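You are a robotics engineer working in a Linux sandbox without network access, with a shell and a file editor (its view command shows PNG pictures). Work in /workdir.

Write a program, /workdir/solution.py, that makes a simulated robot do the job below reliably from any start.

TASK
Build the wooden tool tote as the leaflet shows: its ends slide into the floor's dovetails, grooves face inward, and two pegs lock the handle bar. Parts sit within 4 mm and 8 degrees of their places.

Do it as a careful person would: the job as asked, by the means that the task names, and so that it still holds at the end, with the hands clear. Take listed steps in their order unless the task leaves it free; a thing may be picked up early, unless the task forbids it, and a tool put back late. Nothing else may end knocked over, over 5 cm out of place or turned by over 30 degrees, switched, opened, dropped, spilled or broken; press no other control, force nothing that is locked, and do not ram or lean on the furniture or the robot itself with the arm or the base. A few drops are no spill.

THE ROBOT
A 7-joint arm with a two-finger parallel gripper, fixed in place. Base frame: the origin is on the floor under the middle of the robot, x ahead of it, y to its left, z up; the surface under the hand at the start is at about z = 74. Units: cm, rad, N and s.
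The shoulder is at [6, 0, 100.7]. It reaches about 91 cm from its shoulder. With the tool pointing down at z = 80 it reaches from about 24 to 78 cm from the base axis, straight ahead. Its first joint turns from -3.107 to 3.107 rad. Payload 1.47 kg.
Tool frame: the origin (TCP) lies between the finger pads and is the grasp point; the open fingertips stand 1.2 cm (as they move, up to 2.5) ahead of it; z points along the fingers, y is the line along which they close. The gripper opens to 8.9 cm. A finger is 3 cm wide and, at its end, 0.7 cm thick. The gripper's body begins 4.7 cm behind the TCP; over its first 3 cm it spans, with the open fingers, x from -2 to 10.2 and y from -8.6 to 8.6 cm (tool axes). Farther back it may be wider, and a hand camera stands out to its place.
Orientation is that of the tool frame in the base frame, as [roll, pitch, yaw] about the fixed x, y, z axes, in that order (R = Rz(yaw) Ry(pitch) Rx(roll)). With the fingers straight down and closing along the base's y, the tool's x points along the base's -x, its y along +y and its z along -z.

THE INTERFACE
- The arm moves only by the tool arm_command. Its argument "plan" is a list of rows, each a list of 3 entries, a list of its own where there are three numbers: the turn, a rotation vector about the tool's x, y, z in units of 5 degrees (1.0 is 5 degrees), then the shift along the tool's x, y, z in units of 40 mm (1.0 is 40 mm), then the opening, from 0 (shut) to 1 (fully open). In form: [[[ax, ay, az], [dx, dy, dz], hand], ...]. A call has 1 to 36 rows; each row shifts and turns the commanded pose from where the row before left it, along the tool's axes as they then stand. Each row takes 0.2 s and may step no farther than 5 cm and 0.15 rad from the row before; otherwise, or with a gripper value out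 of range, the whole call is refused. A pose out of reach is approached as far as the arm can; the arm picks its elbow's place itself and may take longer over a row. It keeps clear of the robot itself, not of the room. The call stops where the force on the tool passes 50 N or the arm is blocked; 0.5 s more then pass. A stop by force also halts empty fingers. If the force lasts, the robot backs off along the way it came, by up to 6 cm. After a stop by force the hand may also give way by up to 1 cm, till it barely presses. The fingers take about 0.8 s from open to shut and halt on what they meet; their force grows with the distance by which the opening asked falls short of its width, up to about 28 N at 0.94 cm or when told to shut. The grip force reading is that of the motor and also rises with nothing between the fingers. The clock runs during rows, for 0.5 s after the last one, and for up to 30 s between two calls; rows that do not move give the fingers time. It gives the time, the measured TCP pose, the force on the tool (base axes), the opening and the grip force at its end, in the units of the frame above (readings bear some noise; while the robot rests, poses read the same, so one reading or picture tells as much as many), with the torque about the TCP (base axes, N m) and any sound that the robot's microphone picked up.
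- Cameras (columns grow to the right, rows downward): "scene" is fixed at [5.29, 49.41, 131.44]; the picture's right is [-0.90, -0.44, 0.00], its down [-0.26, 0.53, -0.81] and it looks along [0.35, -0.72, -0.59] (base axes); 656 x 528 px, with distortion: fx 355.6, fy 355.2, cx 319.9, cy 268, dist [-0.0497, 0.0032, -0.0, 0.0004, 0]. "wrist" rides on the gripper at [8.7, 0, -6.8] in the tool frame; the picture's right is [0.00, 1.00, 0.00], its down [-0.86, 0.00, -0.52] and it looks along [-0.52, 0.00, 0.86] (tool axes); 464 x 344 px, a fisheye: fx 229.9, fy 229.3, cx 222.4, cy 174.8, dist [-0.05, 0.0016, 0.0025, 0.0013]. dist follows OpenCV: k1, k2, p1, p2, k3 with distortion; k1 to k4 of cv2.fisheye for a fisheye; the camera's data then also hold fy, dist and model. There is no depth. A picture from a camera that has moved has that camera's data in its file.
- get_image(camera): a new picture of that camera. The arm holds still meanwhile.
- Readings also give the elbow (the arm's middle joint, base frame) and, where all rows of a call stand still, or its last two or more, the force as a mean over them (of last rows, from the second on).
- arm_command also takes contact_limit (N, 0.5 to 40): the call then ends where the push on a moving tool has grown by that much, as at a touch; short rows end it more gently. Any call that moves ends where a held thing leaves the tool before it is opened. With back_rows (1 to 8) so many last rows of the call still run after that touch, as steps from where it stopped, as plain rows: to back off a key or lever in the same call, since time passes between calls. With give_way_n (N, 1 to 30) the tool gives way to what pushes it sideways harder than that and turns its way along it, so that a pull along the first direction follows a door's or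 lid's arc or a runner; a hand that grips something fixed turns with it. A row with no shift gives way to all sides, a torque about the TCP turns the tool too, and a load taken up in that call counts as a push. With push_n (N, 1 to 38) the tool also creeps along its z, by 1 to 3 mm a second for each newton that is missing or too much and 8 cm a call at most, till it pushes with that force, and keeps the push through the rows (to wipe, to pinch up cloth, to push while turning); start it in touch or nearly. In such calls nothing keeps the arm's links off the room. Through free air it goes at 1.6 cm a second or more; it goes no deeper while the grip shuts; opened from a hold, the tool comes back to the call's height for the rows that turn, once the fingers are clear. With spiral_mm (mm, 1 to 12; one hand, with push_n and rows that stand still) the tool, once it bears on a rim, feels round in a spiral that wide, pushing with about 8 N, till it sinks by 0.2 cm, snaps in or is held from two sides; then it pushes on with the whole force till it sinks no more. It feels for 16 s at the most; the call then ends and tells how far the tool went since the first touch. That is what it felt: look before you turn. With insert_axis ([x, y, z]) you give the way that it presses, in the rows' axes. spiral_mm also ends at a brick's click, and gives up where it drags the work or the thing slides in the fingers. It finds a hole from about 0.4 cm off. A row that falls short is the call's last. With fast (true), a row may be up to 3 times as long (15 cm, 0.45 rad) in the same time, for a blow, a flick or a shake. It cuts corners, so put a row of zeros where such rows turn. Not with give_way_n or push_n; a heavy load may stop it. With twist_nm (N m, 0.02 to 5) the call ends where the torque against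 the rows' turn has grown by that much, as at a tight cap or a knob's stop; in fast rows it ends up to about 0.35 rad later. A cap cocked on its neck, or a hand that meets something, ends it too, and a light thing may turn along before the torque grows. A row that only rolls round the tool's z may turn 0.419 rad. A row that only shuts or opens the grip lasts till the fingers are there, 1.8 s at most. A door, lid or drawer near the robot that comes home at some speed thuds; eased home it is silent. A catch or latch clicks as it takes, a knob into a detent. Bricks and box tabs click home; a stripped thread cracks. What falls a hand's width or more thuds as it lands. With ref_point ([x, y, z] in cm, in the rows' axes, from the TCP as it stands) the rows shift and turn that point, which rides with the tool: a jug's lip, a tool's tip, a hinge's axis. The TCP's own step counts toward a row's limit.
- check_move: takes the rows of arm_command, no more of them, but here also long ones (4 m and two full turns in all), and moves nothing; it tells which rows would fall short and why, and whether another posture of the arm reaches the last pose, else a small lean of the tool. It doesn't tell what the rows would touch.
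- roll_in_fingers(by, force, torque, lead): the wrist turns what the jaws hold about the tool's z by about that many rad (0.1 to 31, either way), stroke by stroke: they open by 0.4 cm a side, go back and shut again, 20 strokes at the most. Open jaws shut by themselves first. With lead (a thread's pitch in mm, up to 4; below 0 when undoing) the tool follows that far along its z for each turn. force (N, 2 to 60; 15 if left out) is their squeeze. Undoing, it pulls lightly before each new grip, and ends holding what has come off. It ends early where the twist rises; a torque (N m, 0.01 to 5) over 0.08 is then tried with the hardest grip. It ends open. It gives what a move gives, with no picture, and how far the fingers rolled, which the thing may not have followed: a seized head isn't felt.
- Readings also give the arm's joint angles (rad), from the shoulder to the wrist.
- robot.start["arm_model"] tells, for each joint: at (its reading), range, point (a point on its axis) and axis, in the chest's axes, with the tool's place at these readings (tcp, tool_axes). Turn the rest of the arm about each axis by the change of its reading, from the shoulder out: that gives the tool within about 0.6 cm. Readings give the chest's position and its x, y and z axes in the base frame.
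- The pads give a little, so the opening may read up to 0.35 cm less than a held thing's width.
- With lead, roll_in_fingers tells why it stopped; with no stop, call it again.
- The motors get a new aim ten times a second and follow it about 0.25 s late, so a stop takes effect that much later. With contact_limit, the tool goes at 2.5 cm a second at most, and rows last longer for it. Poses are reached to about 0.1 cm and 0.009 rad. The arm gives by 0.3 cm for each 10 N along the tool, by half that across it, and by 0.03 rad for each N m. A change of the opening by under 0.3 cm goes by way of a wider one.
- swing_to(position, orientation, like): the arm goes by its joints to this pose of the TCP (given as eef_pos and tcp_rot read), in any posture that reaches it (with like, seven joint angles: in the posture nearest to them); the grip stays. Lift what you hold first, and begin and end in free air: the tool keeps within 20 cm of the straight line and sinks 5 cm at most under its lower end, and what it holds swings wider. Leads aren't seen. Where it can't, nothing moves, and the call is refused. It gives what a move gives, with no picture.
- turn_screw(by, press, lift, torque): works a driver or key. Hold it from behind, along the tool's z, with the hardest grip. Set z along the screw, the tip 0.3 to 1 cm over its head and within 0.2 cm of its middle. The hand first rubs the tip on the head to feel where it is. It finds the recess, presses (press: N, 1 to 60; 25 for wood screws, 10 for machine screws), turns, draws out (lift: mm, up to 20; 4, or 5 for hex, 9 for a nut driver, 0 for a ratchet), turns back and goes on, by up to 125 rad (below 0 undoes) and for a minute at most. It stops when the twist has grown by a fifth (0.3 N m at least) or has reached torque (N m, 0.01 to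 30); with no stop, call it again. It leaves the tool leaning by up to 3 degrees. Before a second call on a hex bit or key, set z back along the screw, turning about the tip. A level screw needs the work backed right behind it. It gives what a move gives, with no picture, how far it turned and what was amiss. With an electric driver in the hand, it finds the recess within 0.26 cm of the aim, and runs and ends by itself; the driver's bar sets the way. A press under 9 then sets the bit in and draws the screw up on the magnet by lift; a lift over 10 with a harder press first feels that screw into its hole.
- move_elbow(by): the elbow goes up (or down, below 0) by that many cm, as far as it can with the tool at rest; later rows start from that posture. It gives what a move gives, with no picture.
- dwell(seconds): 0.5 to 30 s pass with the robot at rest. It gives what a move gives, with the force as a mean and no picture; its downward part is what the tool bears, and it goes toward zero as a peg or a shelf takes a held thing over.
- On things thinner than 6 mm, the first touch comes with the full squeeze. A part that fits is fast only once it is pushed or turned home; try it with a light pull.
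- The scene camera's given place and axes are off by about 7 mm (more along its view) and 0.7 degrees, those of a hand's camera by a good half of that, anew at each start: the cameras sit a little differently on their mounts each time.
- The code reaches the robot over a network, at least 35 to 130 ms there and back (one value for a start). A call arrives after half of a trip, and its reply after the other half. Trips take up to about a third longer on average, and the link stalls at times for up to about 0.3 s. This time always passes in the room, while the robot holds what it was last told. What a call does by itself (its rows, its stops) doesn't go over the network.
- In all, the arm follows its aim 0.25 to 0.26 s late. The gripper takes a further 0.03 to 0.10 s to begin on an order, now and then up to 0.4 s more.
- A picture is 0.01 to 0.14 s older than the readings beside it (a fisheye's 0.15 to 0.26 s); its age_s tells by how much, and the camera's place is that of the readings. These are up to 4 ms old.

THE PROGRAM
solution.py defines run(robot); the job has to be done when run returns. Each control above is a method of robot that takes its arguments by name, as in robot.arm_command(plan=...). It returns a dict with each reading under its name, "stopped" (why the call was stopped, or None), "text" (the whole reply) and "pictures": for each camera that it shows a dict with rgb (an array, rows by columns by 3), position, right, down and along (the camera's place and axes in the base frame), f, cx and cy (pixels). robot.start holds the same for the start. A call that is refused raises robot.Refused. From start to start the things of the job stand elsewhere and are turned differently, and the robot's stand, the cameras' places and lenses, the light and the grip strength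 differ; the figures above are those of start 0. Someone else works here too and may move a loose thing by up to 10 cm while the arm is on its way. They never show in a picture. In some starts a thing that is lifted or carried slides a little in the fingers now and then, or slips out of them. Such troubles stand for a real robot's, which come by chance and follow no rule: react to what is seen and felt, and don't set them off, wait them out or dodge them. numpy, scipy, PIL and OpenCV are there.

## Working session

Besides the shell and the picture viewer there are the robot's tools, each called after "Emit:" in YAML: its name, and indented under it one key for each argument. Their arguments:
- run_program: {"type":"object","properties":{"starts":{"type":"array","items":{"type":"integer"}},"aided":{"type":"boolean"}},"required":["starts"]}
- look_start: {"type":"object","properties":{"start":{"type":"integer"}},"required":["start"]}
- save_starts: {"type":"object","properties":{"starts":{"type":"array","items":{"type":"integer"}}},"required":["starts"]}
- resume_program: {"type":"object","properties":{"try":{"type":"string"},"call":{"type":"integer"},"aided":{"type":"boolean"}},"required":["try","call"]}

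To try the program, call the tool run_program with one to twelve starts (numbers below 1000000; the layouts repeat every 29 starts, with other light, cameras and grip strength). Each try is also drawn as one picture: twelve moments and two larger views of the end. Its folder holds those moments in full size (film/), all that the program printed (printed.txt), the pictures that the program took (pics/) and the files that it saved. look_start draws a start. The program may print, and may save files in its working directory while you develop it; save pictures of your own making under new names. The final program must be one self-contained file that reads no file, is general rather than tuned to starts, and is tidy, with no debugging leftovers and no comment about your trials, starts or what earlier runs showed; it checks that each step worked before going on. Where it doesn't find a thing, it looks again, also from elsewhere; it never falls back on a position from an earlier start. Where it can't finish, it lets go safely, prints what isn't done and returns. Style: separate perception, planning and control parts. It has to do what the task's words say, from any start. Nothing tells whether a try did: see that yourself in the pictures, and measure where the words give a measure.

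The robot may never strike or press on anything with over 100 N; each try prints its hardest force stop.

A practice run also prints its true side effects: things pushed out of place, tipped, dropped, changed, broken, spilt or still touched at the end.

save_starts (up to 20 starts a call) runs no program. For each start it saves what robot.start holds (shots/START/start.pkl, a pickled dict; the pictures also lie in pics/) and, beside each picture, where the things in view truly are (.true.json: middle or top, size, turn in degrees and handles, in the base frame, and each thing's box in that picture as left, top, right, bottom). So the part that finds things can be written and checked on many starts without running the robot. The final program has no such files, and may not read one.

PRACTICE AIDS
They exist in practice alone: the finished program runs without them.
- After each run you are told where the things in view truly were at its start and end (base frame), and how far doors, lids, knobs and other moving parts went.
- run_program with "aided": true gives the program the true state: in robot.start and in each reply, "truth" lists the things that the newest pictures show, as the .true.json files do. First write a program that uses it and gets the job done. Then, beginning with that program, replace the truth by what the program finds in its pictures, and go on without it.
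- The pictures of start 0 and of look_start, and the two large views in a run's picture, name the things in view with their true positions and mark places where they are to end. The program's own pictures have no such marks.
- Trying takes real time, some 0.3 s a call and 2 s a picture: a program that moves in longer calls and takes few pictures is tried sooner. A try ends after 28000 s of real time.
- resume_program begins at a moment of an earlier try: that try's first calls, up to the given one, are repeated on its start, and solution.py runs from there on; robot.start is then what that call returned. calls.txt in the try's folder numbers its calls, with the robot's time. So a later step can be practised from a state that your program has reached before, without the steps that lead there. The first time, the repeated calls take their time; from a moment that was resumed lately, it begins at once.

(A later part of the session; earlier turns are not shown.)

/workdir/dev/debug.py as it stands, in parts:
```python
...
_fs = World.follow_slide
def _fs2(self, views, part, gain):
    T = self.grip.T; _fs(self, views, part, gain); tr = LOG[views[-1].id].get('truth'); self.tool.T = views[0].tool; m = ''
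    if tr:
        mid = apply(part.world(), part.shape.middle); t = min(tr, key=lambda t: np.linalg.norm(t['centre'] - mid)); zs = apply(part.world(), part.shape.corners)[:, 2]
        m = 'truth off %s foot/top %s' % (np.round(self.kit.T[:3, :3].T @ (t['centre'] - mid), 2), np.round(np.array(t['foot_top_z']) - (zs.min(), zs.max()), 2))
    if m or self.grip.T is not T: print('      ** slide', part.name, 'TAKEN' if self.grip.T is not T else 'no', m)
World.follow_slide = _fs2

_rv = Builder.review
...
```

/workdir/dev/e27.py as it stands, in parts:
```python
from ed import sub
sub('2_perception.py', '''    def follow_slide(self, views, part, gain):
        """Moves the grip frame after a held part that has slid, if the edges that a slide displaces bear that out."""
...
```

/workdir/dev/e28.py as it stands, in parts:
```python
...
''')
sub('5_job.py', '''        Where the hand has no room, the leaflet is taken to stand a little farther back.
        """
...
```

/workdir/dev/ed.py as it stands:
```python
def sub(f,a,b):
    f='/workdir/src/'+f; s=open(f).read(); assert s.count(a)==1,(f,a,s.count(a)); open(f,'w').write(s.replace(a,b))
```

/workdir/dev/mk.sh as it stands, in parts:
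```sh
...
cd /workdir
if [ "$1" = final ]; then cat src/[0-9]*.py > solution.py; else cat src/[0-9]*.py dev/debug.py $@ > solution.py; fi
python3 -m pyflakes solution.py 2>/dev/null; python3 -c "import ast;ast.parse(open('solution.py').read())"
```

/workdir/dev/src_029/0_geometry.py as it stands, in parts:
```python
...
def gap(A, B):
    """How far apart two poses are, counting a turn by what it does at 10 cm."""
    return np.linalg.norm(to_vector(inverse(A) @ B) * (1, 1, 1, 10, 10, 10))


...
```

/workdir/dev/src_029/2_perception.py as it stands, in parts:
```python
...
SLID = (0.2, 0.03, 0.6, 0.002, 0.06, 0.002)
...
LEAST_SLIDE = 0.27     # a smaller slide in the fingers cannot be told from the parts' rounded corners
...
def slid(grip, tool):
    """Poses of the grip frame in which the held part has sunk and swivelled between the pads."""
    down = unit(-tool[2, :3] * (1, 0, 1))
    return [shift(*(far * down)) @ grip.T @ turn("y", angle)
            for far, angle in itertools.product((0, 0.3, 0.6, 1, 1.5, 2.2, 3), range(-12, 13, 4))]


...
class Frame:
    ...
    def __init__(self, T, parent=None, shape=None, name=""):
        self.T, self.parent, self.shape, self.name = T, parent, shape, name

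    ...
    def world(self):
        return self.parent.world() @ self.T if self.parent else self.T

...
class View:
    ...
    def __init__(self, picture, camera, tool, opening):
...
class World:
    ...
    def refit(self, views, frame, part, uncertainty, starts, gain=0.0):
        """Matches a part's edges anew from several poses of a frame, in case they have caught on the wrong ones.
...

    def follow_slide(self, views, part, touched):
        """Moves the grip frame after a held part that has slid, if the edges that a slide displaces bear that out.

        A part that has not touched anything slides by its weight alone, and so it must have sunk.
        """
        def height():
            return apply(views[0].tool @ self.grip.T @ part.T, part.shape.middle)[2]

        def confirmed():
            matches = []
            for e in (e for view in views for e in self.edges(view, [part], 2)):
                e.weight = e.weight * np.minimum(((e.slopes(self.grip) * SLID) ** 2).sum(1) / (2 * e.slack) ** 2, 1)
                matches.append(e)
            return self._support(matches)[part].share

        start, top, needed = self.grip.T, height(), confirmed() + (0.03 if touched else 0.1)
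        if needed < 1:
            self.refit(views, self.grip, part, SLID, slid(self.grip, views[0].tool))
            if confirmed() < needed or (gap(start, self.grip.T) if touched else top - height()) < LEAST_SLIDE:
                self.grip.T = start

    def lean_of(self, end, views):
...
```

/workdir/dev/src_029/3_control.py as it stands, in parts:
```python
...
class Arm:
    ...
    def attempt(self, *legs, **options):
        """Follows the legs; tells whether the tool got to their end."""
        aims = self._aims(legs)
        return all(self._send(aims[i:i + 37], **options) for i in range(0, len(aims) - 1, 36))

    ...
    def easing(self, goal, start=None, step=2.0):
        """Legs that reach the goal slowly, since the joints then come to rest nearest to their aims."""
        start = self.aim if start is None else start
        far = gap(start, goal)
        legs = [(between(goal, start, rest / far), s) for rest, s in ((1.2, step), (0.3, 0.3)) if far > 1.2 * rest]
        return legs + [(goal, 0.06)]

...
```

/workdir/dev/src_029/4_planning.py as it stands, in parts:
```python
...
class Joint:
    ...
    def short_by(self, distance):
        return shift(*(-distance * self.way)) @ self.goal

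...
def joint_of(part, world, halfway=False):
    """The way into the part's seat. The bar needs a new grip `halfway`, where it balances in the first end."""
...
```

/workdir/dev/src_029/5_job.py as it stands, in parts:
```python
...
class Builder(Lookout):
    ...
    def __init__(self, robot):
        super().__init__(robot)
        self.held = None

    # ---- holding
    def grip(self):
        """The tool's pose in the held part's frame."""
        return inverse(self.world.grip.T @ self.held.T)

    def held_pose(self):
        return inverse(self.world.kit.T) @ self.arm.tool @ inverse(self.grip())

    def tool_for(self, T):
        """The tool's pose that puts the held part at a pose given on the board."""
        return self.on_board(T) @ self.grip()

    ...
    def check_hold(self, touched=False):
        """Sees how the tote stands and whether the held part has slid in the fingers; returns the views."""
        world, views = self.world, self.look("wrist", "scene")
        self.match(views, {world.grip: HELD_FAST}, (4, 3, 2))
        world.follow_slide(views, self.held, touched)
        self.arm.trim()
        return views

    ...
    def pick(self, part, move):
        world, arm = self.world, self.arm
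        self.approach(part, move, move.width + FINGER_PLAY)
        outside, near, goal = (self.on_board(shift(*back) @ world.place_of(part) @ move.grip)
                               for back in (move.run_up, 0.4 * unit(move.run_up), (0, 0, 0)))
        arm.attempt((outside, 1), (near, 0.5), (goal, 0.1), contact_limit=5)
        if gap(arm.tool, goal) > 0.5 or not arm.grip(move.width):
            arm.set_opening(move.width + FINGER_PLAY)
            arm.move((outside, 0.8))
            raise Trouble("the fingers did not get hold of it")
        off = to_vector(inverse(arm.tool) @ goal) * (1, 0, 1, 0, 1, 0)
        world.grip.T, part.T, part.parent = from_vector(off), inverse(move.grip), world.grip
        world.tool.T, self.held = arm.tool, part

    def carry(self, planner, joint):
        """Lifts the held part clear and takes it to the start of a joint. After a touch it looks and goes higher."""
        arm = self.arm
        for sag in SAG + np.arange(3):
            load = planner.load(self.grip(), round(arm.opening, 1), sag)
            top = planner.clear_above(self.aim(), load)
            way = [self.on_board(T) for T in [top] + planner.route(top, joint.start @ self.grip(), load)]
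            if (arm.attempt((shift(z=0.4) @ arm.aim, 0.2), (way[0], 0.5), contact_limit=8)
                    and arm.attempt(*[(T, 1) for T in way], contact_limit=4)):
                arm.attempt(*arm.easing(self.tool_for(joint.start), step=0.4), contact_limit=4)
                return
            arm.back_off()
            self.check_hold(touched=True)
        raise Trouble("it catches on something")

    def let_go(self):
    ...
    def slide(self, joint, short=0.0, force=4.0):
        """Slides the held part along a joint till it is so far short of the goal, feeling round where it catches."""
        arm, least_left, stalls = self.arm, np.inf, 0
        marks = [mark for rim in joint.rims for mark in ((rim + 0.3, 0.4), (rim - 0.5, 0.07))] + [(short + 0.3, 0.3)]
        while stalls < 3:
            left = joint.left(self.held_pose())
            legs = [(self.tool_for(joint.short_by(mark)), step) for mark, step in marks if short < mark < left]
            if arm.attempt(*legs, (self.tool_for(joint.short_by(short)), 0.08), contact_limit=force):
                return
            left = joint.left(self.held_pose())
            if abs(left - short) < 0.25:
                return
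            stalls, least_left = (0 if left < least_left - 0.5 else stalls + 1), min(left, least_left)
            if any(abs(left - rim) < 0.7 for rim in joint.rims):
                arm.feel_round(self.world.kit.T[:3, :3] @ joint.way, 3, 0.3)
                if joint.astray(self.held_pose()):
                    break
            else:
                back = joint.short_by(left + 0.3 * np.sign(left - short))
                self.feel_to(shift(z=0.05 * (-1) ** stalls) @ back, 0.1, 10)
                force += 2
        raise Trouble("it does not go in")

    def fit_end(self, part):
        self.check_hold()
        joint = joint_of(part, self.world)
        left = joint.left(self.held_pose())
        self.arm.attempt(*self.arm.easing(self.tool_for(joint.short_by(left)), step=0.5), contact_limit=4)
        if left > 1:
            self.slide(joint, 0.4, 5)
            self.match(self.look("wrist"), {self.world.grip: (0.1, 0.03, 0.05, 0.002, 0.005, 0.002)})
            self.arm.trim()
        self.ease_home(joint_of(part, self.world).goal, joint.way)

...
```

```bash
cd /workdir/dev; cat > e30.py <<'E'
from ed import sub
sub('2_perception.py', '''    def follow_slide(self, views, part, touched):
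        """Moves the grip frame after a held part that has slid, if the edges that a slide displaces bear that out.

        A part that has not touched anything slides by its weight alone, and so it must have sunk.
        """
''', '''    def follow_slide(self, views, part, suspect):
        """Moves the grip frame after a held part that has slid, if the edges that a slide displaces bear that out.

        It takes little evidence where a slide is suspected, and much where the part would not have sunk.
        Tells whether it has slid.
        """
''')
sub('2_perception.py', '''        start, top, needed = self.grip.T, height(), confirmed() + (0.03 if touched else 0.1)
        if needed < 1:
            self.refit(views, self.grip, part, SLID, slid(self.grip, views[0].tool))
            if confirmed() < needed or (gap(start, self.grip.T) if touched else top - height()) < LEAST_SLIDE:
                self.grip.T = start
''', '''        start, top, before = self.grip.T, height(), confirmed()
        if suspect or before < 0.9:
            self.refit(views, self.grip, part, SLID, slid(self.grip, views[0].tool))
            gain = 0.03 if suspect else 0.1 if height() < top - 0.15 else 0.2
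            if confirmed() < before + gain or gap(start, self.grip.T) < LEAST_SLIDE:
                self.grip.T = start
        return self.grip.T is not start
''')
sub('5_job.py', '''        super().__init__(robot)
        self.held = None
''', '''        super().__init__(robot)
        self.held, self.slides = None, 0
''')
sub('5_job.py', '''        world.follow_slide(views, self.held, touched)
''', '''        self.slides += world.follow_slide(views, self.held, touched or self.slides > 0)
''')
sub('5_job.py', '''        world.tool.T, self.held = arm.tool, part
''', '''        world.tool.T, self.held, self.slides = arm.tool, part, 0
''')
sub('5_job.py', '''        """Slides the held part along a joint till it is so far short of the goal, feeling round where it catches."""
''', '''        """Slides the held part along a joint till it is so far short of the goal.

        Where it catches on a rim it feels round; elsewhere, or if that has not helped, it backs off and looks.
        """
''')
sub('5_job.py', '''        while stalls < 3:
''', '''        while True:
''')
sub('5_job.py', '''            if any(abs(left - rim) < 0.7 for rim in joint.rims):
''', '''            if stalls > 2:
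                break
            if stalls != 1 and any(abs(left - rim) < 0.7 for rim in joint.rims):
''')
sub('5_job.py', '''                force += 2
''', '''                self.check_hold(touched=True)
                force += 2
''')
sub('5_job.py', '''    def fit_end(self, part):
        self.check_hold()
        joint = joint_of(part, self.world)
        left = joint.left(self.held_pose())
        self.arm.attempt(*self.arm.easing(self.tool_for(joint.short_by(left)), step=0.5), contact_limit=4)
        if left > 1:
''', '''    def line_up(self, part, short=None):
        """Looks, sets the held part in line with its joint and returns that. After a slide it looks again."""
        for _ in range(3):
            slides = self.slides
            self.check_hold()
            joint = joint_of(part, self.world)
            goal = joint.short_by(joint.left(self.held_pose()) if short is None else short)
            self.arm.attempt(*self.arm.easing(self.tool_for(goal), step=0.4), contact_limit=4)
            if self.slides == slides:
                break
        return joint

    def fit_end(self, part):
        joint = self.line_up(part)
        if joint.left(self.held_pose()) > 1:
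''')
sub('5_job.py', '''                self.check_hold()
                joint = joint_of(part, self.world)
                self.arm.attempt(*self.arm.easing(self.tool_for(joint.short_by(rim + 0.7)), step=0.4), contact_limit=4)
''', '''                joint = self.line_up(part, rim + 0.7)
''')
E
python3 e30.py; python3 - <<'E'
s=open('debug.py').read()
s=s.replace("T = self.grip.T; _fs(self, views, part, gain); tr","T = self.grip.T; res = _fs(self, views, part, gain); tr")
s=s.replace("'TAKEN' if self.grip.T is not T else 'no', m)\n","'TAKEN' if self.grip.T is not T else 'no', m)\n    return res\n")
open('debug.py','w').write(s)
E
grep -n "_fs2" -A7 debug.py | cut -c1-140; cd ..; dev/mk.sh; awk 'length>120 {print FILENAME": "FNR}' src/*.py; sed -n '/def slide/,/def wiggle/p' src/5_job.py
```

```text
100:def _fs2(self, views, part, gain):
101-    T = self.grip.T; res = _fs(self, views, part, gain); tr = LOG[views[-1].id].get('truth'); self.tool.T = views[0].tool; m = ''
102-    if tr:
103-        mid = apply(part.world(), part.shape.middle); t = min(tr, key=lambda t: np.linalg.norm(t['centre'] - mid)); zs = apply(part.worl
104-        m = 'truth off %s foot/top %s' % (np.round(self.kit.T[:3, :3].T @ (t['centre'] - mid), 2), np.round(np.array(t['foot_top_z']) - 
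105-    if m or self.grip.T is not T: print('      ** slide', part.name, 'TAKEN' if self.grip.T is not T else 'no', m)
106-    return res
107:World.follow_slide = _fs2
108-
109-_rv = Builder.review
110-def _rv2(self):
111-    f = _rv(self); w = self.world
112-    for name, part in w.parts.items():
113-        off, angle = misfit(part, w.floor.T @ SEATS[name], w); print('** review', name, np.round(off, 2), round(angle, 1))
114-    return f
    def slide(self, joint, short=0.0, force=4.0):
        """Slides the held part along a joint till it is so far short of the goal.

        Where it catches on a rim it feels round; elsewhere, or if that has not helped, it backs off and looks.
        """
        arm, least_left, stalls = self.arm, np.inf, 0
        marks = [mark for rim in joint.rims for mark in ((rim + 0.3, 0.4), (rim - 0.5, 0.07))] + [(short + 0.3, 0.3)]
        while True:
            left = joint.left(self.held_pose())
            legs = [(self.tool_for(joint.short_by(mark)), step) for mark, step in marks if short < mark < left]
            if arm.attempt(*legs, (self.tool_for(joint.short_by(short)), 0.08), contact_limit=force):
                return
            left = joint.left(self.held_pose())
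            if abs(left - short) < 0.25:
                return
            stalls, least_left = (0 if left < least_left - 0.5 else stalls + 1), min(left, least_left)
            if stalls > 2:
                break
            if stalls != 1 and any(abs(left - rim) < 0.7 for rim in joint.rims):
                arm.feel_round(self.world.kit.T[:3, :3] @ joint.way, 3, 0.3)
                if joint.astray(self.held_pose()):
                    break
            else:
                back = joint.short_by(left + 0.3 * np.sign(left - short))
                self.feel_to(shift(z=0.05 * (-1) ** stalls) @ back, 0.1, 10)
                self.check_hold(touched=True)
                force += 2
        raise Trouble("it does not go in")

    def line_up(self, part, short=None):
        """Looks, sets the held part in line with its joint and returns that. After a slide it looks again."""
        for _ in range(3):
            slides = self.slides
            self.check_hold()
            joint = joint_of(part, self.world)
            goal = joint.short_by(joint.left(self.held_pose()) if short is None else short)
            self.arm.attempt(*self.arm.easing(self.tool_for(goal), step=0.4), contact_limit=4)
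            if self.slides == slides:
                break
        return joint

    def fit_end(self, part):
        joint = self.line_up(part)
        if joint.left(self.held_pose()) > 1:
            self.slide(joint, 0.4, 5)
            self.match(self.look("wrist"), {self.world.grip: (0.1, 0.03, 0.05, 0.002, 0.005, 0.002)})
            self.arm.trim()
        self.ease_home(joint_of(part, self.world).goal, joint.way)

    def fit_from_above(self, part):
        joint = joint_of(part, self.world)
        for rim, short in zip(joint.rims, [rim + 0.8 for rim in joint.rims[1:]] + [0]):
            if joint.left(self.held_pose()) > rim:
                joint = self.line_up(part, rim + 0.7)
            if joint.left(self.held_pose()) > short:
                self.slide(joint, short)

    def wiggle(self, joint, start, end, rows, sway, heave):
```

Emit:
run_program:
  starts: [164,168,169,186,187,188,189,190,191,192,193,194]

```text
start 164: the program ran to its end; ended at 722 s after 248 calls; force stops 0; side effects: none; picture: runs/030_start164/film.png
truly, at the start (base frame, cm): tote end middle [19.4, 47.7, 82.4], turned -45.0 degrees; tote side middle [48.8, 10.6, 78.8], turned -45.0 degrees; oak peg middle [60.5, 25.1, 78.1], turned -45.0 degrees; tote end middle [14.6, 52.5, 82.4], turned 135.0 degrees; tote side middle [53.2, 15.0, 78.8], turned 135.0 degrees; oak peg middle [64.7, 20.9, 78.1], turned -45.0 degrees; tote divider middle [9.9, 57.3, 78.0], turned -45.0 degrees; tote divider middle [28.6, 60.5, 78.0], turned -45.0 degrees; tote divider middle [23.3, 65.8, 78.0], turned -45.0 degrees; oak handle bar middle [61.2, 36.6, 76.2], turned -46.0 degrees; tote floor middle [38.5, 38.5, 76.1], turned -45.0 degrees; tote board middle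 [38.5, 38.5, 75.8], turned -45.0 degrees
truly, at the end (base frame, cm): tote end middle [46.9, 30.6, 83.4], turned -45.0 degrees; tote side middle [34.6, 34.6, 79.1], turned -44.0 degrees; oak peg middle [47.8, 29.7, 88.2], turned -46.0 degrees; tote end middle [30.3, 46.6, 83.4], turned 135.0 degrees; tote side middle [42.6, 42.7, 79.1], turned 136.0 degrees; oak peg middle [29.5, 47.7, 88.2], turned -44.0 degrees; tote divider middle [34.7, 42.5, 79.8], turned -45.0 degrees; tote divider middle [42.6, 34.8, 79.8], turned -45.0 degrees; tote divider middle [38.6, 38.7, 79.8], turned -45.0 degrees; oak handle bar middle [38.6, 38.7, 87.9], turned -44.0 degrees; tote floor middle [38.6, 38.6, 76.1], turned -45.0 degrees; tote board middle [38.5, 38.5, 75.8], turned -45.0 degrees; tote leaflet middle [61.6, 59.1, 87.3], turned -45.0 degrees
** search#21 handle bar True mid [17.409 14.712  1.   ] up [-0. -0. -1.] head -1 s0.96 b290  28s
The tote is built.

start 168: the program ran to its end; ended at 675 s after 249 calls; force stops 0; side effects: none; picture: runs/030_start168/film.png
truly, at the start (base frame, cm): tote end middle [19.4, 47.7, 82.4], turned -45.0 degrees; tote side middle [48.8, 10.6, 78.8], turned -45.0 degrees; oak peg middle [60.5, 25.1, 78.1], turned -45.0 degrees; tote end middle [14.6, 52.5, 82.4], turned 135.0 degrees; tote side middle [53.2, 15.0, 78.8], turned 135.0 degrees; oak peg middle [64.7, 20.9, 78.1], turned -45.0 degrees; tote divider middle [9.9, 57.3, 78.0], turned -45.0 degrees; tote divider middle [28.6, 60.5, 78.0], turned -45.0 degrees; tote divider middle [23.3, 65.8, 78.0], turned -45.0 degrees; oak handle bar middle [46.9, 46.9, 77.4], turned -45.0 degrees; tote floor middle [38.5, 38.5, 76.1], turned -45.0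 degrees; tote board middle [38.5, 38.5, 75.8], turned -45.0 degrees; tote leaflet middle [63.0, 56.1, 87.3], turned -51.0 degrees
truly, at the end (base frame, cm): tote end middle [46.7, 30.4, 83.4], turned -45.0 degrees; tote side middle [34.5, 34.6, 79.1], turned -45.0 degrees; oak peg middle [47.8, 29.6, 88.2], turned -45.0 degrees; tote end middle [30.4, 46.7, 83.4], turned 135.0 degrees; tote side middle [42.6, 42.6, 79.1], turned 135.0 degrees; oak peg middle [29.5, 47.5, 88.2], turned -45.0 degrees; tote divider middle [34.6, 42.4, 79.8], turned -45.0 degrees; tote divider middle [42.4, 34.7, 79.8], turned -45.0 degrees; tote divider middle [38.6, 38.6, 79.8], turned -45.0 degrees; oak handle bar middle [38.6, 38.6, 87.9], turned -45.0 degrees; tote floor middle [38.6, 38.5, 76.1], turned -45.0 degrees; tote board middle [38.5, 38.5, 75.8], turned -45.0 degrees; tote leaflet middle [63.0, 56.1, 87.3], turned -51.0 degrees
The tote is built.

start 169: the program ran to its end; ended at 833 s after 286 calls; force stops 0; side effects: none; picture: runs/030_start169/film.png
truly, at the start (base frame, cm): tote end middle [23.0, 44.2, 82.4], turned -45.0 degrees; tote side middle [52.3, 7.1, 78.8], turned -45.0 degrees; oak peg middle [64.0, 21.6, 78.1], turned -45.0 degrees; tote end middle [18.2, 49.0, 82.4], turned 135.0 degrees; tote side middle [56.7, 11.5, 78.8], turned 135.0 degrees; oak peg middle [68.2, 17.3, 78.1], turned -45.0 degrees; tote divider middle [13.4, 53.7, 78.0], turned -45.0 degrees; tote divider middle [32.2, 56.9, 78.0], turned -45.0 degrees; tote divider middle [26.9, 62.2, 78.0], turned -45.0 degrees; oak handle bar middle [50.4, 43.3, 77.4], turned -45.0 degrees; tote floor middle [42.1, 35.0, 76.1], turned -45.0 degrees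; tote board middle [42.1, 35.0, 75.8], turned -45.0 degrees
truly, at the end (base frame, cm): tote end middle [50.1, 26.9, 83.4], turned -45.0 degrees; tote side middle [37.9, 31.0, 79.1], turned -45.0 degrees; oak peg middle [50.9, 25.9, 88.2], turned -45.0 degrees; tote end middle [33.8, 43.2, 83.4], turned 135.0 degrees; tote side middle [45.9, 39.1, 79.1], turned 135.0 degrees; oak peg middle [32.9, 44.2, 88.2], turned -44.0 degrees; tote divider middle [38.1, 39.0, 79.8], turned -45.0 degrees; tote divider middle [45.9, 31.2, 79.8], turned -45.0 degrees; tote divider middle [42.0, 35.1, 79.8], turned -45.0 degrees; oak handle bar middle [42.0, 35.0, 87.9], turned -45.0 degrees; tote floor middle [42.1, 35.1, 76.1], turned -45.0 degrees; tote board middle [42.1, 35.0, 75.8], turned -45.0 degrees; tote leaflet middle [64.6, 49.9, 87.3], turned -45.0 degrees
Trouble with the handle bar: the arm was stopped (stopped in row 3: the force on the tool changed by as much as was asked; the com
** search#114 handle bar True mid [-0.025 11.792  2.2  ] up [0. 0. 1.] head -0 s0.96 b233  14s
The tote is built.

start 186: the program ran to its end; ended at 799 s after 272 calls; force stops 0; side effects: none; picture: runs/030_start186/film.png
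truly, at the start (base frame, cm): tote end middle [8.8, 51.3, 82.4], turned -45.0 degrees; tote side middle [38.2, 14.1, 78.8], turned -45.0 degrees; oak peg middle [49.9, 28.6, 78.1], turned -45.0 degrees; tote end middle [4.0, 56.1, 82.4], turned 135.0 degrees; tote side middle [42.6, 18.5, 78.8], turned 135.0 degrees; oak peg middle [54.1, 24.4, 78.1], turned -45.0 degrees; tote divider middle [-0.7, 60.8, 78.0], turned -45.0 degrees; tote divider middle [18.0, 64.0, 78.0], turned -45.0 degrees; tote divider middle [12.7, 69.3, 78.0], turned -45.0 degrees; oak handle bar middle [17.9, 33.3, 76.2], turned -29.0 degrees; tote floor middle [27.9, 42.1, 76.1], turned -45.0 degrees; tote board middle [27.9, 42.1, 75.8], turned -45.0 degrees
truly, at the end (base frame, cm): tote end middle [36.3, 34.1, 83.4], turned -44.0 degrees; tote side middle [24.0, 38.1, 79.1], turned -44.0 degrees; oak peg middle [37.1, 33.1, 88.2], turned -44.0 degrees; tote end middle [19.7, 50.1, 83.4], turned 135.0 degrees; tote side middle [31.9, 46.2, 79.1], turned 136.0 degrees; oak peg middle [18.8, 51.0, 88.2], turned -45.0 degrees; tote divider middle [24.1, 46.1, 79.8], turned -44.0 degrees; tote divider middle [31.9, 38.3, 79.8], turned -44.0 degrees; tote divider middle [27.9, 42.2, 79.8], turned -45.0 degrees; oak handle bar middle [27.9, 42.1, 87.9], turned -44.0 degrees; tote floor middle [28.0, 42.1, 76.1], turned -45.0 degrees; tote board middle [27.9, 42.1, 75.8], turned -45.0 degrees; tote leaflet middle [51.3, 60.3, 87.3], turned -44.0 degrees
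** search#21 handle bar True mid [ -0.908 -13.328   1.   ] up [-0. -0. -1.] head -164 s0.97 b704  33s
The tote is built.

start 187: the program ran to its end; ended at 740 s after 271 calls; force stops 0; side effects: none; picture: runs/030_start187/film.png
truly, at the start (base frame, cm): tote end middle [19.4, 47.7, 82.4], turned -45.0 degrees; tote side middle [48.8, 10.6, 78.8], turned -45.0 degrees; oak peg middle [60.5, 25.1, 78.1], turned -45.0 degrees; tote end middle [14.6, 52.5, 82.4], turned 135.0 degrees; tote side middle [53.2, 15.0, 78.8], turned 135.0 degrees; oak peg middle [64.7, 20.9, 78.1], turned -45.0 degrees; tote divider middle [9.9, 57.3, 78.0], turned -45.0 degrees; tote divider middle [28.6, 60.5, 78.0], turned -45.0 degrees; tote divider middle [23.3, 65.8, 78.0], turned -45.0 degrees; oak handle bar middle [46.9, 46.9, 77.4], turned -45.0 degrees
truly, at the end (base frame, cm): tote end middle [46.8, 30.5, 83.4], turned -45.0 degrees; tote side middle [34.6, 34.6, 79.1], turned -45.0 degrees; oak peg middle [47.7, 29.6, 88.2], turned -45.0 degrees; tote end middle [30.5, 46.8, 83.4], turned 135.0 degrees; tote side middle [42.7, 42.6, 79.1], turned 135.0 degrees; oak peg middle [29.5, 47.6, 88.2], turned -45.0 degrees; tote divider middle [34.8, 42.5, 79.8], turned -45.0 degrees; tote divider middle [42.5, 34.7, 79.8], turned -45.0 degrees; tote divider middle [38.7, 38.6, 79.8], turned -45.0 degrees; oak handle bar middle [38.6, 38.6, 87.9], turned -45.0 degrees; tote floor middle [38.6, 38.5, 76.1], turned -45.0 degrees; tote board middle [38.5, 38.5, 75.8], turned -45.0 degrees; tote leaflet middle [61.8, 54.4, 87.3], turned -46.0 degrees
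The tote is built.

start 188: the program ran to its end; ended at 843 s after 315 calls; force stops 0; side effects: none; picture: runs/030_start188/film.png
truly, at the start (base frame, cm): tote end middle [15.9, 51.3, 82.4], turned -45.0 degrees; tote side middle [45.3, 14.1, 78.8], turned -45.0 degrees; oak peg middle [56.9, 28.6, 78.1], turned -45.0 degrees; tote end middle [11.1, 56.1, 82.4], turned 135.0 degrees; tote side middle [49.6, 18.5, 78.8], turned 135.0 degrees; oak peg middle [61.2, 24.4, 78.1], turned -45.0 degrees; tote divider middle [6.4, 60.8, 78.0], turned -45.0 degrees; tote divider middle [25.1, 64.0, 78.0], turned -45.0 degrees; tote divider middle [19.8, 69.3, 78.0], turned -45.0 degrees; oak handle bar middle [43.3, 50.4, 77.4], turned -45.0 degrees; tote floor middle [35.0, 42.1, 76.1], turned -45.0 degrees; tote board middle [35.0, 42.1, 75.8], turned -45.0 degrees
truly, at the end (base frame, cm): tote end middle [43.3, 34.0, 83.4], turned -45.0 degrees; tote side middle [31.1, 38.2, 79.1], turned -45.0 degrees; oak peg middle [44.1, 33.1, 88.2], turned -42.0 degrees; tote end middle [27.0, 50.4, 83.4], turned 135.0 degrees; tote side middle [39.2, 46.2, 79.1], turned 135.0 degrees; oak peg middle [26.0, 51.2, 88.2], turned -45.0 degrees; tote divider middle [31.3, 46.1, 79.8], turned -45.0 degrees; tote divider middle [39.1, 38.3, 79.8], turned -45.0 degrees; tote divider middle [35.2, 42.2, 79.8], turned -45.0 degrees; oak handle bar middle [35.1, 42.2, 87.9], turned -45.0 degrees; tote floor middle [35.1, 42.1, 76.1], turned -45.0 degrees; tote board middle [35.0, 42.1, 75.8], turned -45.0 degrees; tote leaflet middle [58.5, 62.1, 87.3], turned -52.0 degrees
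Trouble with the second peg: it slipped in the fingers.
** search#149 second peg False mid [-12.832   0.127  12.867] up [-0. -0.  1.] head 0 s0.00 b0  12s
** search#154 second peg True mid [28.984  9.563  2.584] up [ 0.005 -0.003  1.   ] head -0 s0.92 b49  23s
Trouble with the second peg: it slipped in the fingers.
** search#161 second peg False mid [-12.58    0.41   13.017] up [0. 0. 1.] head 3 s0.66 b3  11s
** search#166 second peg True mid [0.684 9.609 2.485] up [-0.  0.  1.] head 180 s0.90 b67  22s
The tote is built.

start 189: the program ran to its end; ended at 701 s after 258 calls; force stops 0; side effects: none; picture: runs/030_start189/film.png
truly, at the start (base frame, cm): tote end middle [42.5, 35.0, 82.4], turned -90.0 degrees; tote side middle [37.0, -12.0, 78.8], turned -90.0 degrees; oak peg middle [55.5, -10.0, 78.1], turned -90.0 degrees; tote end middle [42.5, 41.8, 82.4], turned 90.0 degrees; tote side middle [43.2, -12.0, 78.8], turned 90.0 degrees; oak peg middle [55.5, -16.0, 78.1], turned -90.0 degrees; tote divider middle [42.5, 48.5, 78.0], turned -90.0 degrees; tote divider middle [58.0, 37.5, 78.0], turned -90.0 degrees; tote divider middle [58.0, 45.0, 78.0], turned -90.0 degrees; oak handle bar middle [61.3, 15.0, 77.4], turned -90.0 degrees; tote floor middle [49.5, 15.0, 76.1], turned -90.0 degrees; tote board middle [49.5, 15.0, 75.8], turned -90.0 degrees
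truly, at the end (base frame, cm): tote end middle [49.5, 3.5, 83.4], turned -90.0 degrees; tote side middle [43.8, 15.1, 79.1], turned -90.0 degrees; oak peg middle [49.6, 2.2, 88.2], turned -90.0 degrees; tote end middle [49.4, 26.6, 83.4], turned 90.0 degrees; tote side middle [55.1, 15.1, 79.1], turned 90.0 degrees; oak peg middle [49.5, 27.9, 88.2], turned -90.0 degrees; tote divider middle [49.5, 20.6, 79.8], turned -89.0 degrees; tote divider middle [49.4, 9.6, 79.8], turned -90.0 degrees; tote divider middle [49.4, 15.1, 79.8], turned -90.0 degrees; oak handle bar middle [49.6, 15.1, 87.9], turned -90.0 degrees; tote floor middle [49.5, 15.0, 76.1], turned -90.0 degrees; tote board middle [49.5, 15.0, 75.8], turned -90.0 degrees; tote leaflet middle [80.1, 13.4, 87.3], turned -88.0 degrees
The tote is built.

start 190: the program ran to its end; ended at 456 s after 178 calls; force stops 1, the hardest at 50 N; side effects: none; picture: runs/030_start190/film.png
truly, at the start (base frame, cm): tote end middle [37.5, 25.0, 82.4], turned -90.0 degrees; tote side middle [32.0, -22.0, 78.8], turned -90.0 degrees; oak peg middle [50.5, -20.0, 78.1], turned -90.0 degrees; tote end middle [37.5, 31.8, 82.4], turned 90.0 degrees; tote side middle [38.2, -22.0, 78.8], turned 90.0 degrees; oak peg middle [50.5, -26.0, 78.1], turned -90.0 degrees; tote divider middle [37.5, 38.5, 78.0], turned -90.0 degrees; tote divider middle [53.0, 27.5, 78.0], turned -90.0 degrees; tote divider middle [53.0, 35.0, 78.0], turned -90.0 degrees; oak handle bar middle [59.3, -5.6, 76.2], turned 90.0 degrees; tote floor middle [44.5, 5.0, 76.1], turned -90.0 degrees; tote board middle [44.5, 5.0, 75.8], turned -90.0 degrees; tote leaflet middle [72.8, 4.0, 87.3], turned -93.0 degrees
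truly, at the end (base frame, cm): tote end middle [33.9, 2.4, 75.8], turned -23.0 degrees; tote side middle [32.0, -22.0, 78.8], turned -90.0 degrees; oak peg middle [50.5, -20.0, 78.1], turned -90.0 degrees; tote end middle [37.5, 31.8, 82.4], turned 90.0 degrees; tote side middle [38.2, -22.0, 78.8], turned 90.0 degrees; oak peg middle [50.5, -26.0, 78.1], turned -90.0 degrees; tote divider middle [37.5, 38.5, 78.0], turned -90.0 degrees; tote divider middle [53.0, 27.5, 78.0], turned -90.0 degrees; tote divider middle [53.0, 35.0, 78.0], turned -90.0 degrees; oak handle bar middle [59.3, -5.6, 76.2], turned 90.0 degrees; tote floor middle [44.6, 5.0, 76.1], turned -90.0 degrees; tote board middle [44.5, 5.0, 75.8], turned -90.0 degrees; tote leaflet middle [72.8, 4.0, 87.3], turned -93.0 degrees
** search#21 handle bar True mid [10.63  14.776  1.   ] up [-0.  0.  1.] head 0 s0.94 b359  28s
Trouble with the first end: it slipped in the fingers.
** search#28 first end True mid [ 3.962 -8.177  1.824] up [-0.984  0.176  0.013] head 91 s0.92 b264  10s
Trouble with the first end: the fingers did not get hold of it.
** search#35 first end True mid [  3.447 -10.497   1.392] up [-0.984  0.175  0.036] head 93 s0.92 b258  10s
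Trouble with the first end: the fingers did not get hold of it.
** search#42 first end True mid [  1.925 -10.686   0.601] up [-1.  0.  0.] head 42 s0.93 b301  10s
** search#49 first end True mid [  1.59  -10.681   0.6  ] up [-1. -0.  0.] head 19 s0.95 b341  10s
** search#56 first end True mid [  1.365 -10.686   0.601] up [-1. -0.  0.] head 22 s0.91 b288  10s
** search#63 first end True mid [  3.233 -10.896   0.6  ] up [-1.  0.  0.] head 51 s0.94 b302  10s
** search#70 first end True mid [  2.711 -10.631   0.601] up [-1. -0.  0.] head 23 s0.94 b333  10s
** search#77 first end True mid [  4.384 -10.908   0.6  ] up [-1. -0. -0.] head -149 s0.94 b296  10s
** search#84 first end True mid [  3.784 -10.63    0.601] up [-1. -0.  0.] head 28 s0.92 b308  10s
** search#91 first end True mid [  2.648 -10.619   0.601] up [-1. -0.  0.] head 26 s0.94 b320  10s
Giving up: the first end is not in its place.
Not done: first end, second end, first side, second side, first divider, second divider, third divider, handle bar, first peg, sec

start 191: the program ran to its end; ended at 1047 s after 384 calls; force stops 0; side effects: none; picture: runs/030_start191/film.png
truly, at the start (base frame, cm): tote end middle [8.8, 58.3, 82.4], turned -45.0 degrees; tote side middle [38.2, 21.2, 78.8], turned -45.0 degrees; oak peg middle [49.9, 35.7, 78.1], turned -45.0 degrees; tote end middle [4.0, 63.1, 82.4], turned 135.0 degrees; tote side middle [42.6, 25.6, 78.8], turned 135.0 degrees; oak peg middle [54.1, 31.5, 78.1], turned -45.0 degrees; tote divider middle [-0.7, 67.9, 78.0], turned -45.0 degrees; tote divider middle [18.0, 71.1, 78.0], turned -45.0 degrees; tote divider middle [12.7, 76.4, 78.0], turned -45.0 degrees; oak handle bar middle [36.3, 57.5, 77.4], turned -45.0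 degrees; tote floor middle [27.9, 49.1, 76.1], turned -45.0 degrees; tote board middle [27.9, 49.1, 75.8], turned -45.0 degrees
truly, at the end (base frame, cm): tote end middle [36.1, 41.1, 83.4], turned -45.0 degrees; tote side middle [23.9, 45.3, 79.1], turned -45.0 degrees; oak peg middle [37.1, 40.2, 88.2], turned -45.0 degrees; tote end middle [19.9, 57.5, 83.4], turned 135.0 degrees; tote side middle [32.0, 53.4, 79.1], turned 135.0 degrees; oak peg middle [18.9, 58.4, 88.2], turned -45.0 degrees; tote divider middle [24.0, 53.2, 79.8], turned -45.0 degrees; tote divider middle [31.8, 45.4, 79.8], turned -45.0 degrees; tote divider middle [27.9, 49.3, 79.8], turned -45.0 degrees; oak handle bar middle [27.9, 49.3, 87.9], turned -45.0 degrees; tote floor middle [27.9, 49.2, 76.1], turned -45.0 degrees; tote board middle [27.9, 49.2, 75.8], turned -45.0 degrees; tote leaflet middle [46.3, 71.8, 87.3], turned -47.0 degrees
Trouble with the first divider: it slipped in the fingers.
** search#74 first divider True mid [-22.501   8.288   2.835] up [ 0.  0. -1.] head -180 s0.91 b71  6s
Trouble with the first divider: it does not go in.
** search#95 first divider True mid [-22.491   8.395   2.835] up [ 0.  0. -1.] head -180 s0.97 b88  6s
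Trouble with the second divider: it does not go in.
** search#149 second divider True mid [0.04  0.736 8.014] up [ 0.09  -0.476 -0.875] head 2 s0.94 b173  9s
The tote is built.

start 192: the program ran to its end; ended at 687 s after 248 calls; force stops 0; side effects: none; picture: runs/030_start192/film.png
truly, at the start (base frame, cm): tote end middle [19.4, 40.7, 82.4], turned -45.0 degrees; tote side middle [48.8, 3.5, 78.8], turned -45.0 degrees; oak peg middle [60.5, 18.0, 78.1], turned -45.0 degrees; tote end middle [14.6, 45.5, 82.4], turned 135.0 degrees; tote side middle [53.2, 7.9, 78.8], turned 135.0 degrees; oak peg middle [64.7, 13.8, 78.1], turned -45.0 degrees; tote divider middle [9.9, 50.2, 78.0], turned -45.0 degrees; tote divider middle [28.6, 53.4, 78.0], turned -45.0 degrees; tote divider middle [23.3, 58.7, 78.0], turned -45.0 degrees; oak handle bar middle [46.9, 39.8, 77.4], turned -45.0 degrees; tote floor middle [38.5, 31.5, 76.1], turned -45.0 degrees; tote board middle [38.5, 31.5, 75.8], turned -45.0 degrees
truly, at the end (base frame, cm): tote end middle [46.7, 23.4, 83.4], turned -45.0 degrees; tote side middle [34.5, 27.6, 79.1], turned -45.0 degrees; oak peg middle [47.7, 22.6, 88.2], turned -45.0 degrees; tote end middle [30.4, 39.7, 83.4], turned 135.0 degrees; tote side middle [42.5, 35.6, 79.1], turned 135.0 degrees; oak peg middle [29.4, 40.5, 88.2], turned -45.0 degrees; tote divider middle [34.6, 35.4, 79.8], turned -45.0 degrees; tote divider middle [42.4, 27.7, 79.8], turned -45.0 degrees; tote divider middle [38.5, 31.6, 79.8], turned -45.0 degrees; oak handle bar middle [38.6, 31.6, 87.9], turned -45.0 degrees; tote floor middle [38.5, 31.5, 76.1], turned -45.0 degrees; tote board middle [38.5, 31.5, 75.8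], turned -45.0 degrees; tote leaflet middle [64.2, 45.8, 87.3], turned -43.0 degrees
The tote is built.

start 193: the program ran to its end; ended at 1406 s after 424 calls; force stops 0; side effects: tote floor was pushed out of place; picture: runs/030_start193/film.png
truly, at the start (base frame, cm): tote end middle [19.4, 47.7, 82.4], turned -45.0 degrees; tote side middle [48.8, 10.6, 78.8], turned -45.0 degrees; oak peg middle [60.5, 25.1, 78.1], turned -45.0 degrees; tote end middle [14.6, 52.5, 82.4], turned 135.0 degrees; tote side middle [53.2, 15.0, 78.8], turned 135.0 degrees; oak peg middle [64.7, 20.9, 78.1], turned -45.0 degrees; tote divider middle [9.9, 57.3, 78.0], turned -45.0 degrees; tote divider middle [28.6, 60.5, 78.0], turned -45.0 degrees; tote divider middle [23.3, 65.8, 78.0], turned -45.0 degrees; oak handle bar middle [61.2, 36.6, 76.2], turned -46.0 degrees; tote floor middle [38.5, 38.5, 76.1], turned -45.0 degrees; tote board middle [38.5, 38.5, 75.8], turned -45.0 degrees; tote leaflet middle [61.6, 59.1, 87.3], turned -45.0 degrees
truly, at the end (base frame, cm): tote end middle [61.7, 40.6, 83.4], turned -45.0 degrees; tote side middle [48.5, 43.7, 83.3], turned -45.0 degrees; oak peg middle [60.5, 25.1, 78.1], turned -45.0 degrees; tote end middle [45.4, 56.8, 83.5], turned 135.0 degrees; tote side middle [55.2, 50.4, 77.1], turned 135.0 degrees; oak peg middle [64.7, 20.9, 78.1], turned -45.0 degrees; tote divider middle [48.3, 51.2, 80.8], turned -45.0 degrees; tote divider middle [56.1, 43.4, 80.8], turned -45.0 degrees; tote divider middle [52.2, 47.3, 80.8], turned -45.0 degrees; oak handle bar middle [64.3, 41.9, 87.0], turned -46.0 degrees; tote board middle [38.5, 38.5, 75.8], turned -45.0 degrees; tote floor middle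 [50.4, 45.6, 77.7], turned -45.0 degrees
d [-0.898  9.45   5.524] up [-0.035  0.878 -0.478] head 0 s0.40 b-572  38s
Trouble with the handle bar: it is not to be found.
** search#153 handle bar False mid [ 0.466 10.69   1.267] up [-0.173  0.664  0.727] head 178 s0.36 b-273  14s
** search#158 handle bar False mid [-5.192 12.57   3.121] up [ 0.036 -0.888 -0.458] head -178 s0.43 b-251  26s
** search#163 handle bar False mid [-5.577 13.232  1.837] up [ 0.117 -0.844  0.523] head -2 s0.22 b-618  38s
Trouble with the handle bar: it is not to be found.
** search#168 handle bar False mid [-7.298 11.911  3.592] up [ 0.124 -0.22   0.968] head -178 s0.14 b-105  15s
** search#173 handle bar False mid [-3.973 12.554  0.675] up [-0.094  0.826  0.556] head 173 s0.20 b-404  28s
** search#178 handle bar False mid [10.655 13.339 -0.307] up [ 0.064 -0.077  0.995] head -177 s0.29 b-606  41s
Trouble with the handle bar: it is not to be found.
** search#183 handle bar False mid [-9.95  12.111  3.336] up [-0.2    0.149  0.968] head 4 s0.24 b-301  14s
** search#188 handle bar False mid [-7.364 12.311  2.488] up [ 0.036 -0.203  0.979] head 180 s0.23 b-298  28s
** search#193 handle bar False mid [-4.116 12.187  0.934] up [-0.21  -0.376  0.903] head 1 s0.28 b-604  41s
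Trouble with the handle bar: it is not to be found.
** search#198 handle bar False mid [-7.67  14.574  1.728] up [0.154 0.98  0.124] head -4 s0.18 b-406  14s
** search#203 handle bar False mid [-7.908 12.35   2.413] up [-0.045  0.193  0.98 ] head 0 s0.23 b-368  28s
** search#208 handle bar False mid [-11.368  12.053   2.323] up [-0.186 -0.257  0.948] head 2 s0.28 b-735  40s
Trouble with the handle bar: it is not to be found.
** search#213 handle bar False mid [ 5.074 13.175  2.033] up [ 0.04  -0.746 -0.664] head -179 s0.15 b-632  14s
** search#218 handle bar False mid [-8.529 12.37   2.873] up [ 0.09  -0.235  0.968] head -177 s0.17 b-197  26s
** search#223 handle bar False mid [-4.47  13.295  0.592] up [-0.01  -0.825  0.565] head -0 s0.33 b-519  41s
Trouble with the handle bar: it is not to be found.
** search#228 handle bar False mid [-7.557 11.872  3.734] up [-0.042 -0.041  0.998] head 0 s0.23 b-469  15s
** search#233 handle bar False mid [-4.304 12.108  2.818] up [-0.048  0.137  0.989] head 0 s0.21 b-883  29s
** search#238 handle bar False mid [-5.189 12.293  1.219] up [-0.186 -0.372  0.91 ] head 2 s0.30 b-631  39s
Trouble with the handle bar: it is not to be found.
Giving up: the handle bar is not in its place.
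Not done: handle bar, first peg, second peg.

start 194: the program ran to its end; ended at 808 s after 278 calls; force stops 0; side effects: none; picture: runs/030_start194/film.png
truly, at the start (base frame, cm): tote end middle [26.5, 47.7, 82.4], turned -45.0 degrees; tote side middle [55.9, 10.6, 78.8], turned -45.0 degrees; oak peg middle [67.5, 25.1, 78.1], turned -45.0 degrees; tote end middle [21.7, 52.5, 82.4], turned 135.0 degrees; tote side middle [60.2, 15.0, 78.8], turned 135.0 degrees; oak peg middle [71.8, 20.9, 78.1], turned -45.0 degrees; tote divider middle [17.0, 57.3, 78.0], turned -45.0 degrees; tote divider middle [35.7, 60.5, 78.0], turned -45.0 degrees; tote divider middle [30.4, 65.8, 78.0], turned -45.0 degrees; oak handle bar middle [36.1, 30.3, 76.2], turned -34.0 degrees; tote floor middle [45.6, 38.5, 76.1], turned -45.0 degrees
truly, at the end (base frame, cm): tote end middle [53.7, 30.5, 83.4], turned -45.0 degrees; tote side middle [41.5, 34.6, 79.1], turned -45.0 degrees; oak peg middle [54.5, 29.5, 88.2], turned -45.0 degrees; tote end middle [37.4, 46.7, 83.4], turned 135.0 degrees; tote side middle [49.5, 42.6, 79.1], turned 135.0 degrees; oak peg middle [36.4, 47.5, 88.2], turned -45.0 degrees; tote divider middle [41.7, 42.5, 79.8], turned -45.0 degrees; tote divider middle [49.5, 34.8, 79.8], turned -45.0 degrees; tote divider middle [45.6, 38.7, 79.8], turned -45.0 degrees; oak handle bar middle [45.5, 38.5, 87.9], turned -45.0 degrees; tote floor middle [45.6, 38.6, 76.1], turned -45.0 degrees; tote board middle [45.6, 38.5, 75.8], turned -45.0 degrees; tote leaflet middle [66.5, 62.3, 87.3], turned -39.0 degrees
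** search#21 handle bar True mid [ -0.895 -12.637   1.   ] up [-0.  0.  1.] head -169 s0.96 b707  32s
The tote is built.
```

```bash
cd /workdir; cp -r src dev/src_030; wc -l src/*; ls runs | tail -30
```

```text
   217 src/0_geometry.py
   123 src/1_kit.py
   552 src/2_perception.py
   131 src/3_control.py
   477 src/4_planning.py
   555 src/5_job.py
  2055 total
028_start129
028_start130
028_start131
028_start132
028_start133
028_start134
029_start135
029_start137
029_start138
029_start139
029_start140
029_start157
029_start158
029_start159
029_start160
029_start161
029_start162
029_start163
030_start164
030_start168
030_start169
030_start186
030_start187
030_start188
030_start189
030_start190
030_start191
030_start192
030_start193
030_start194
```

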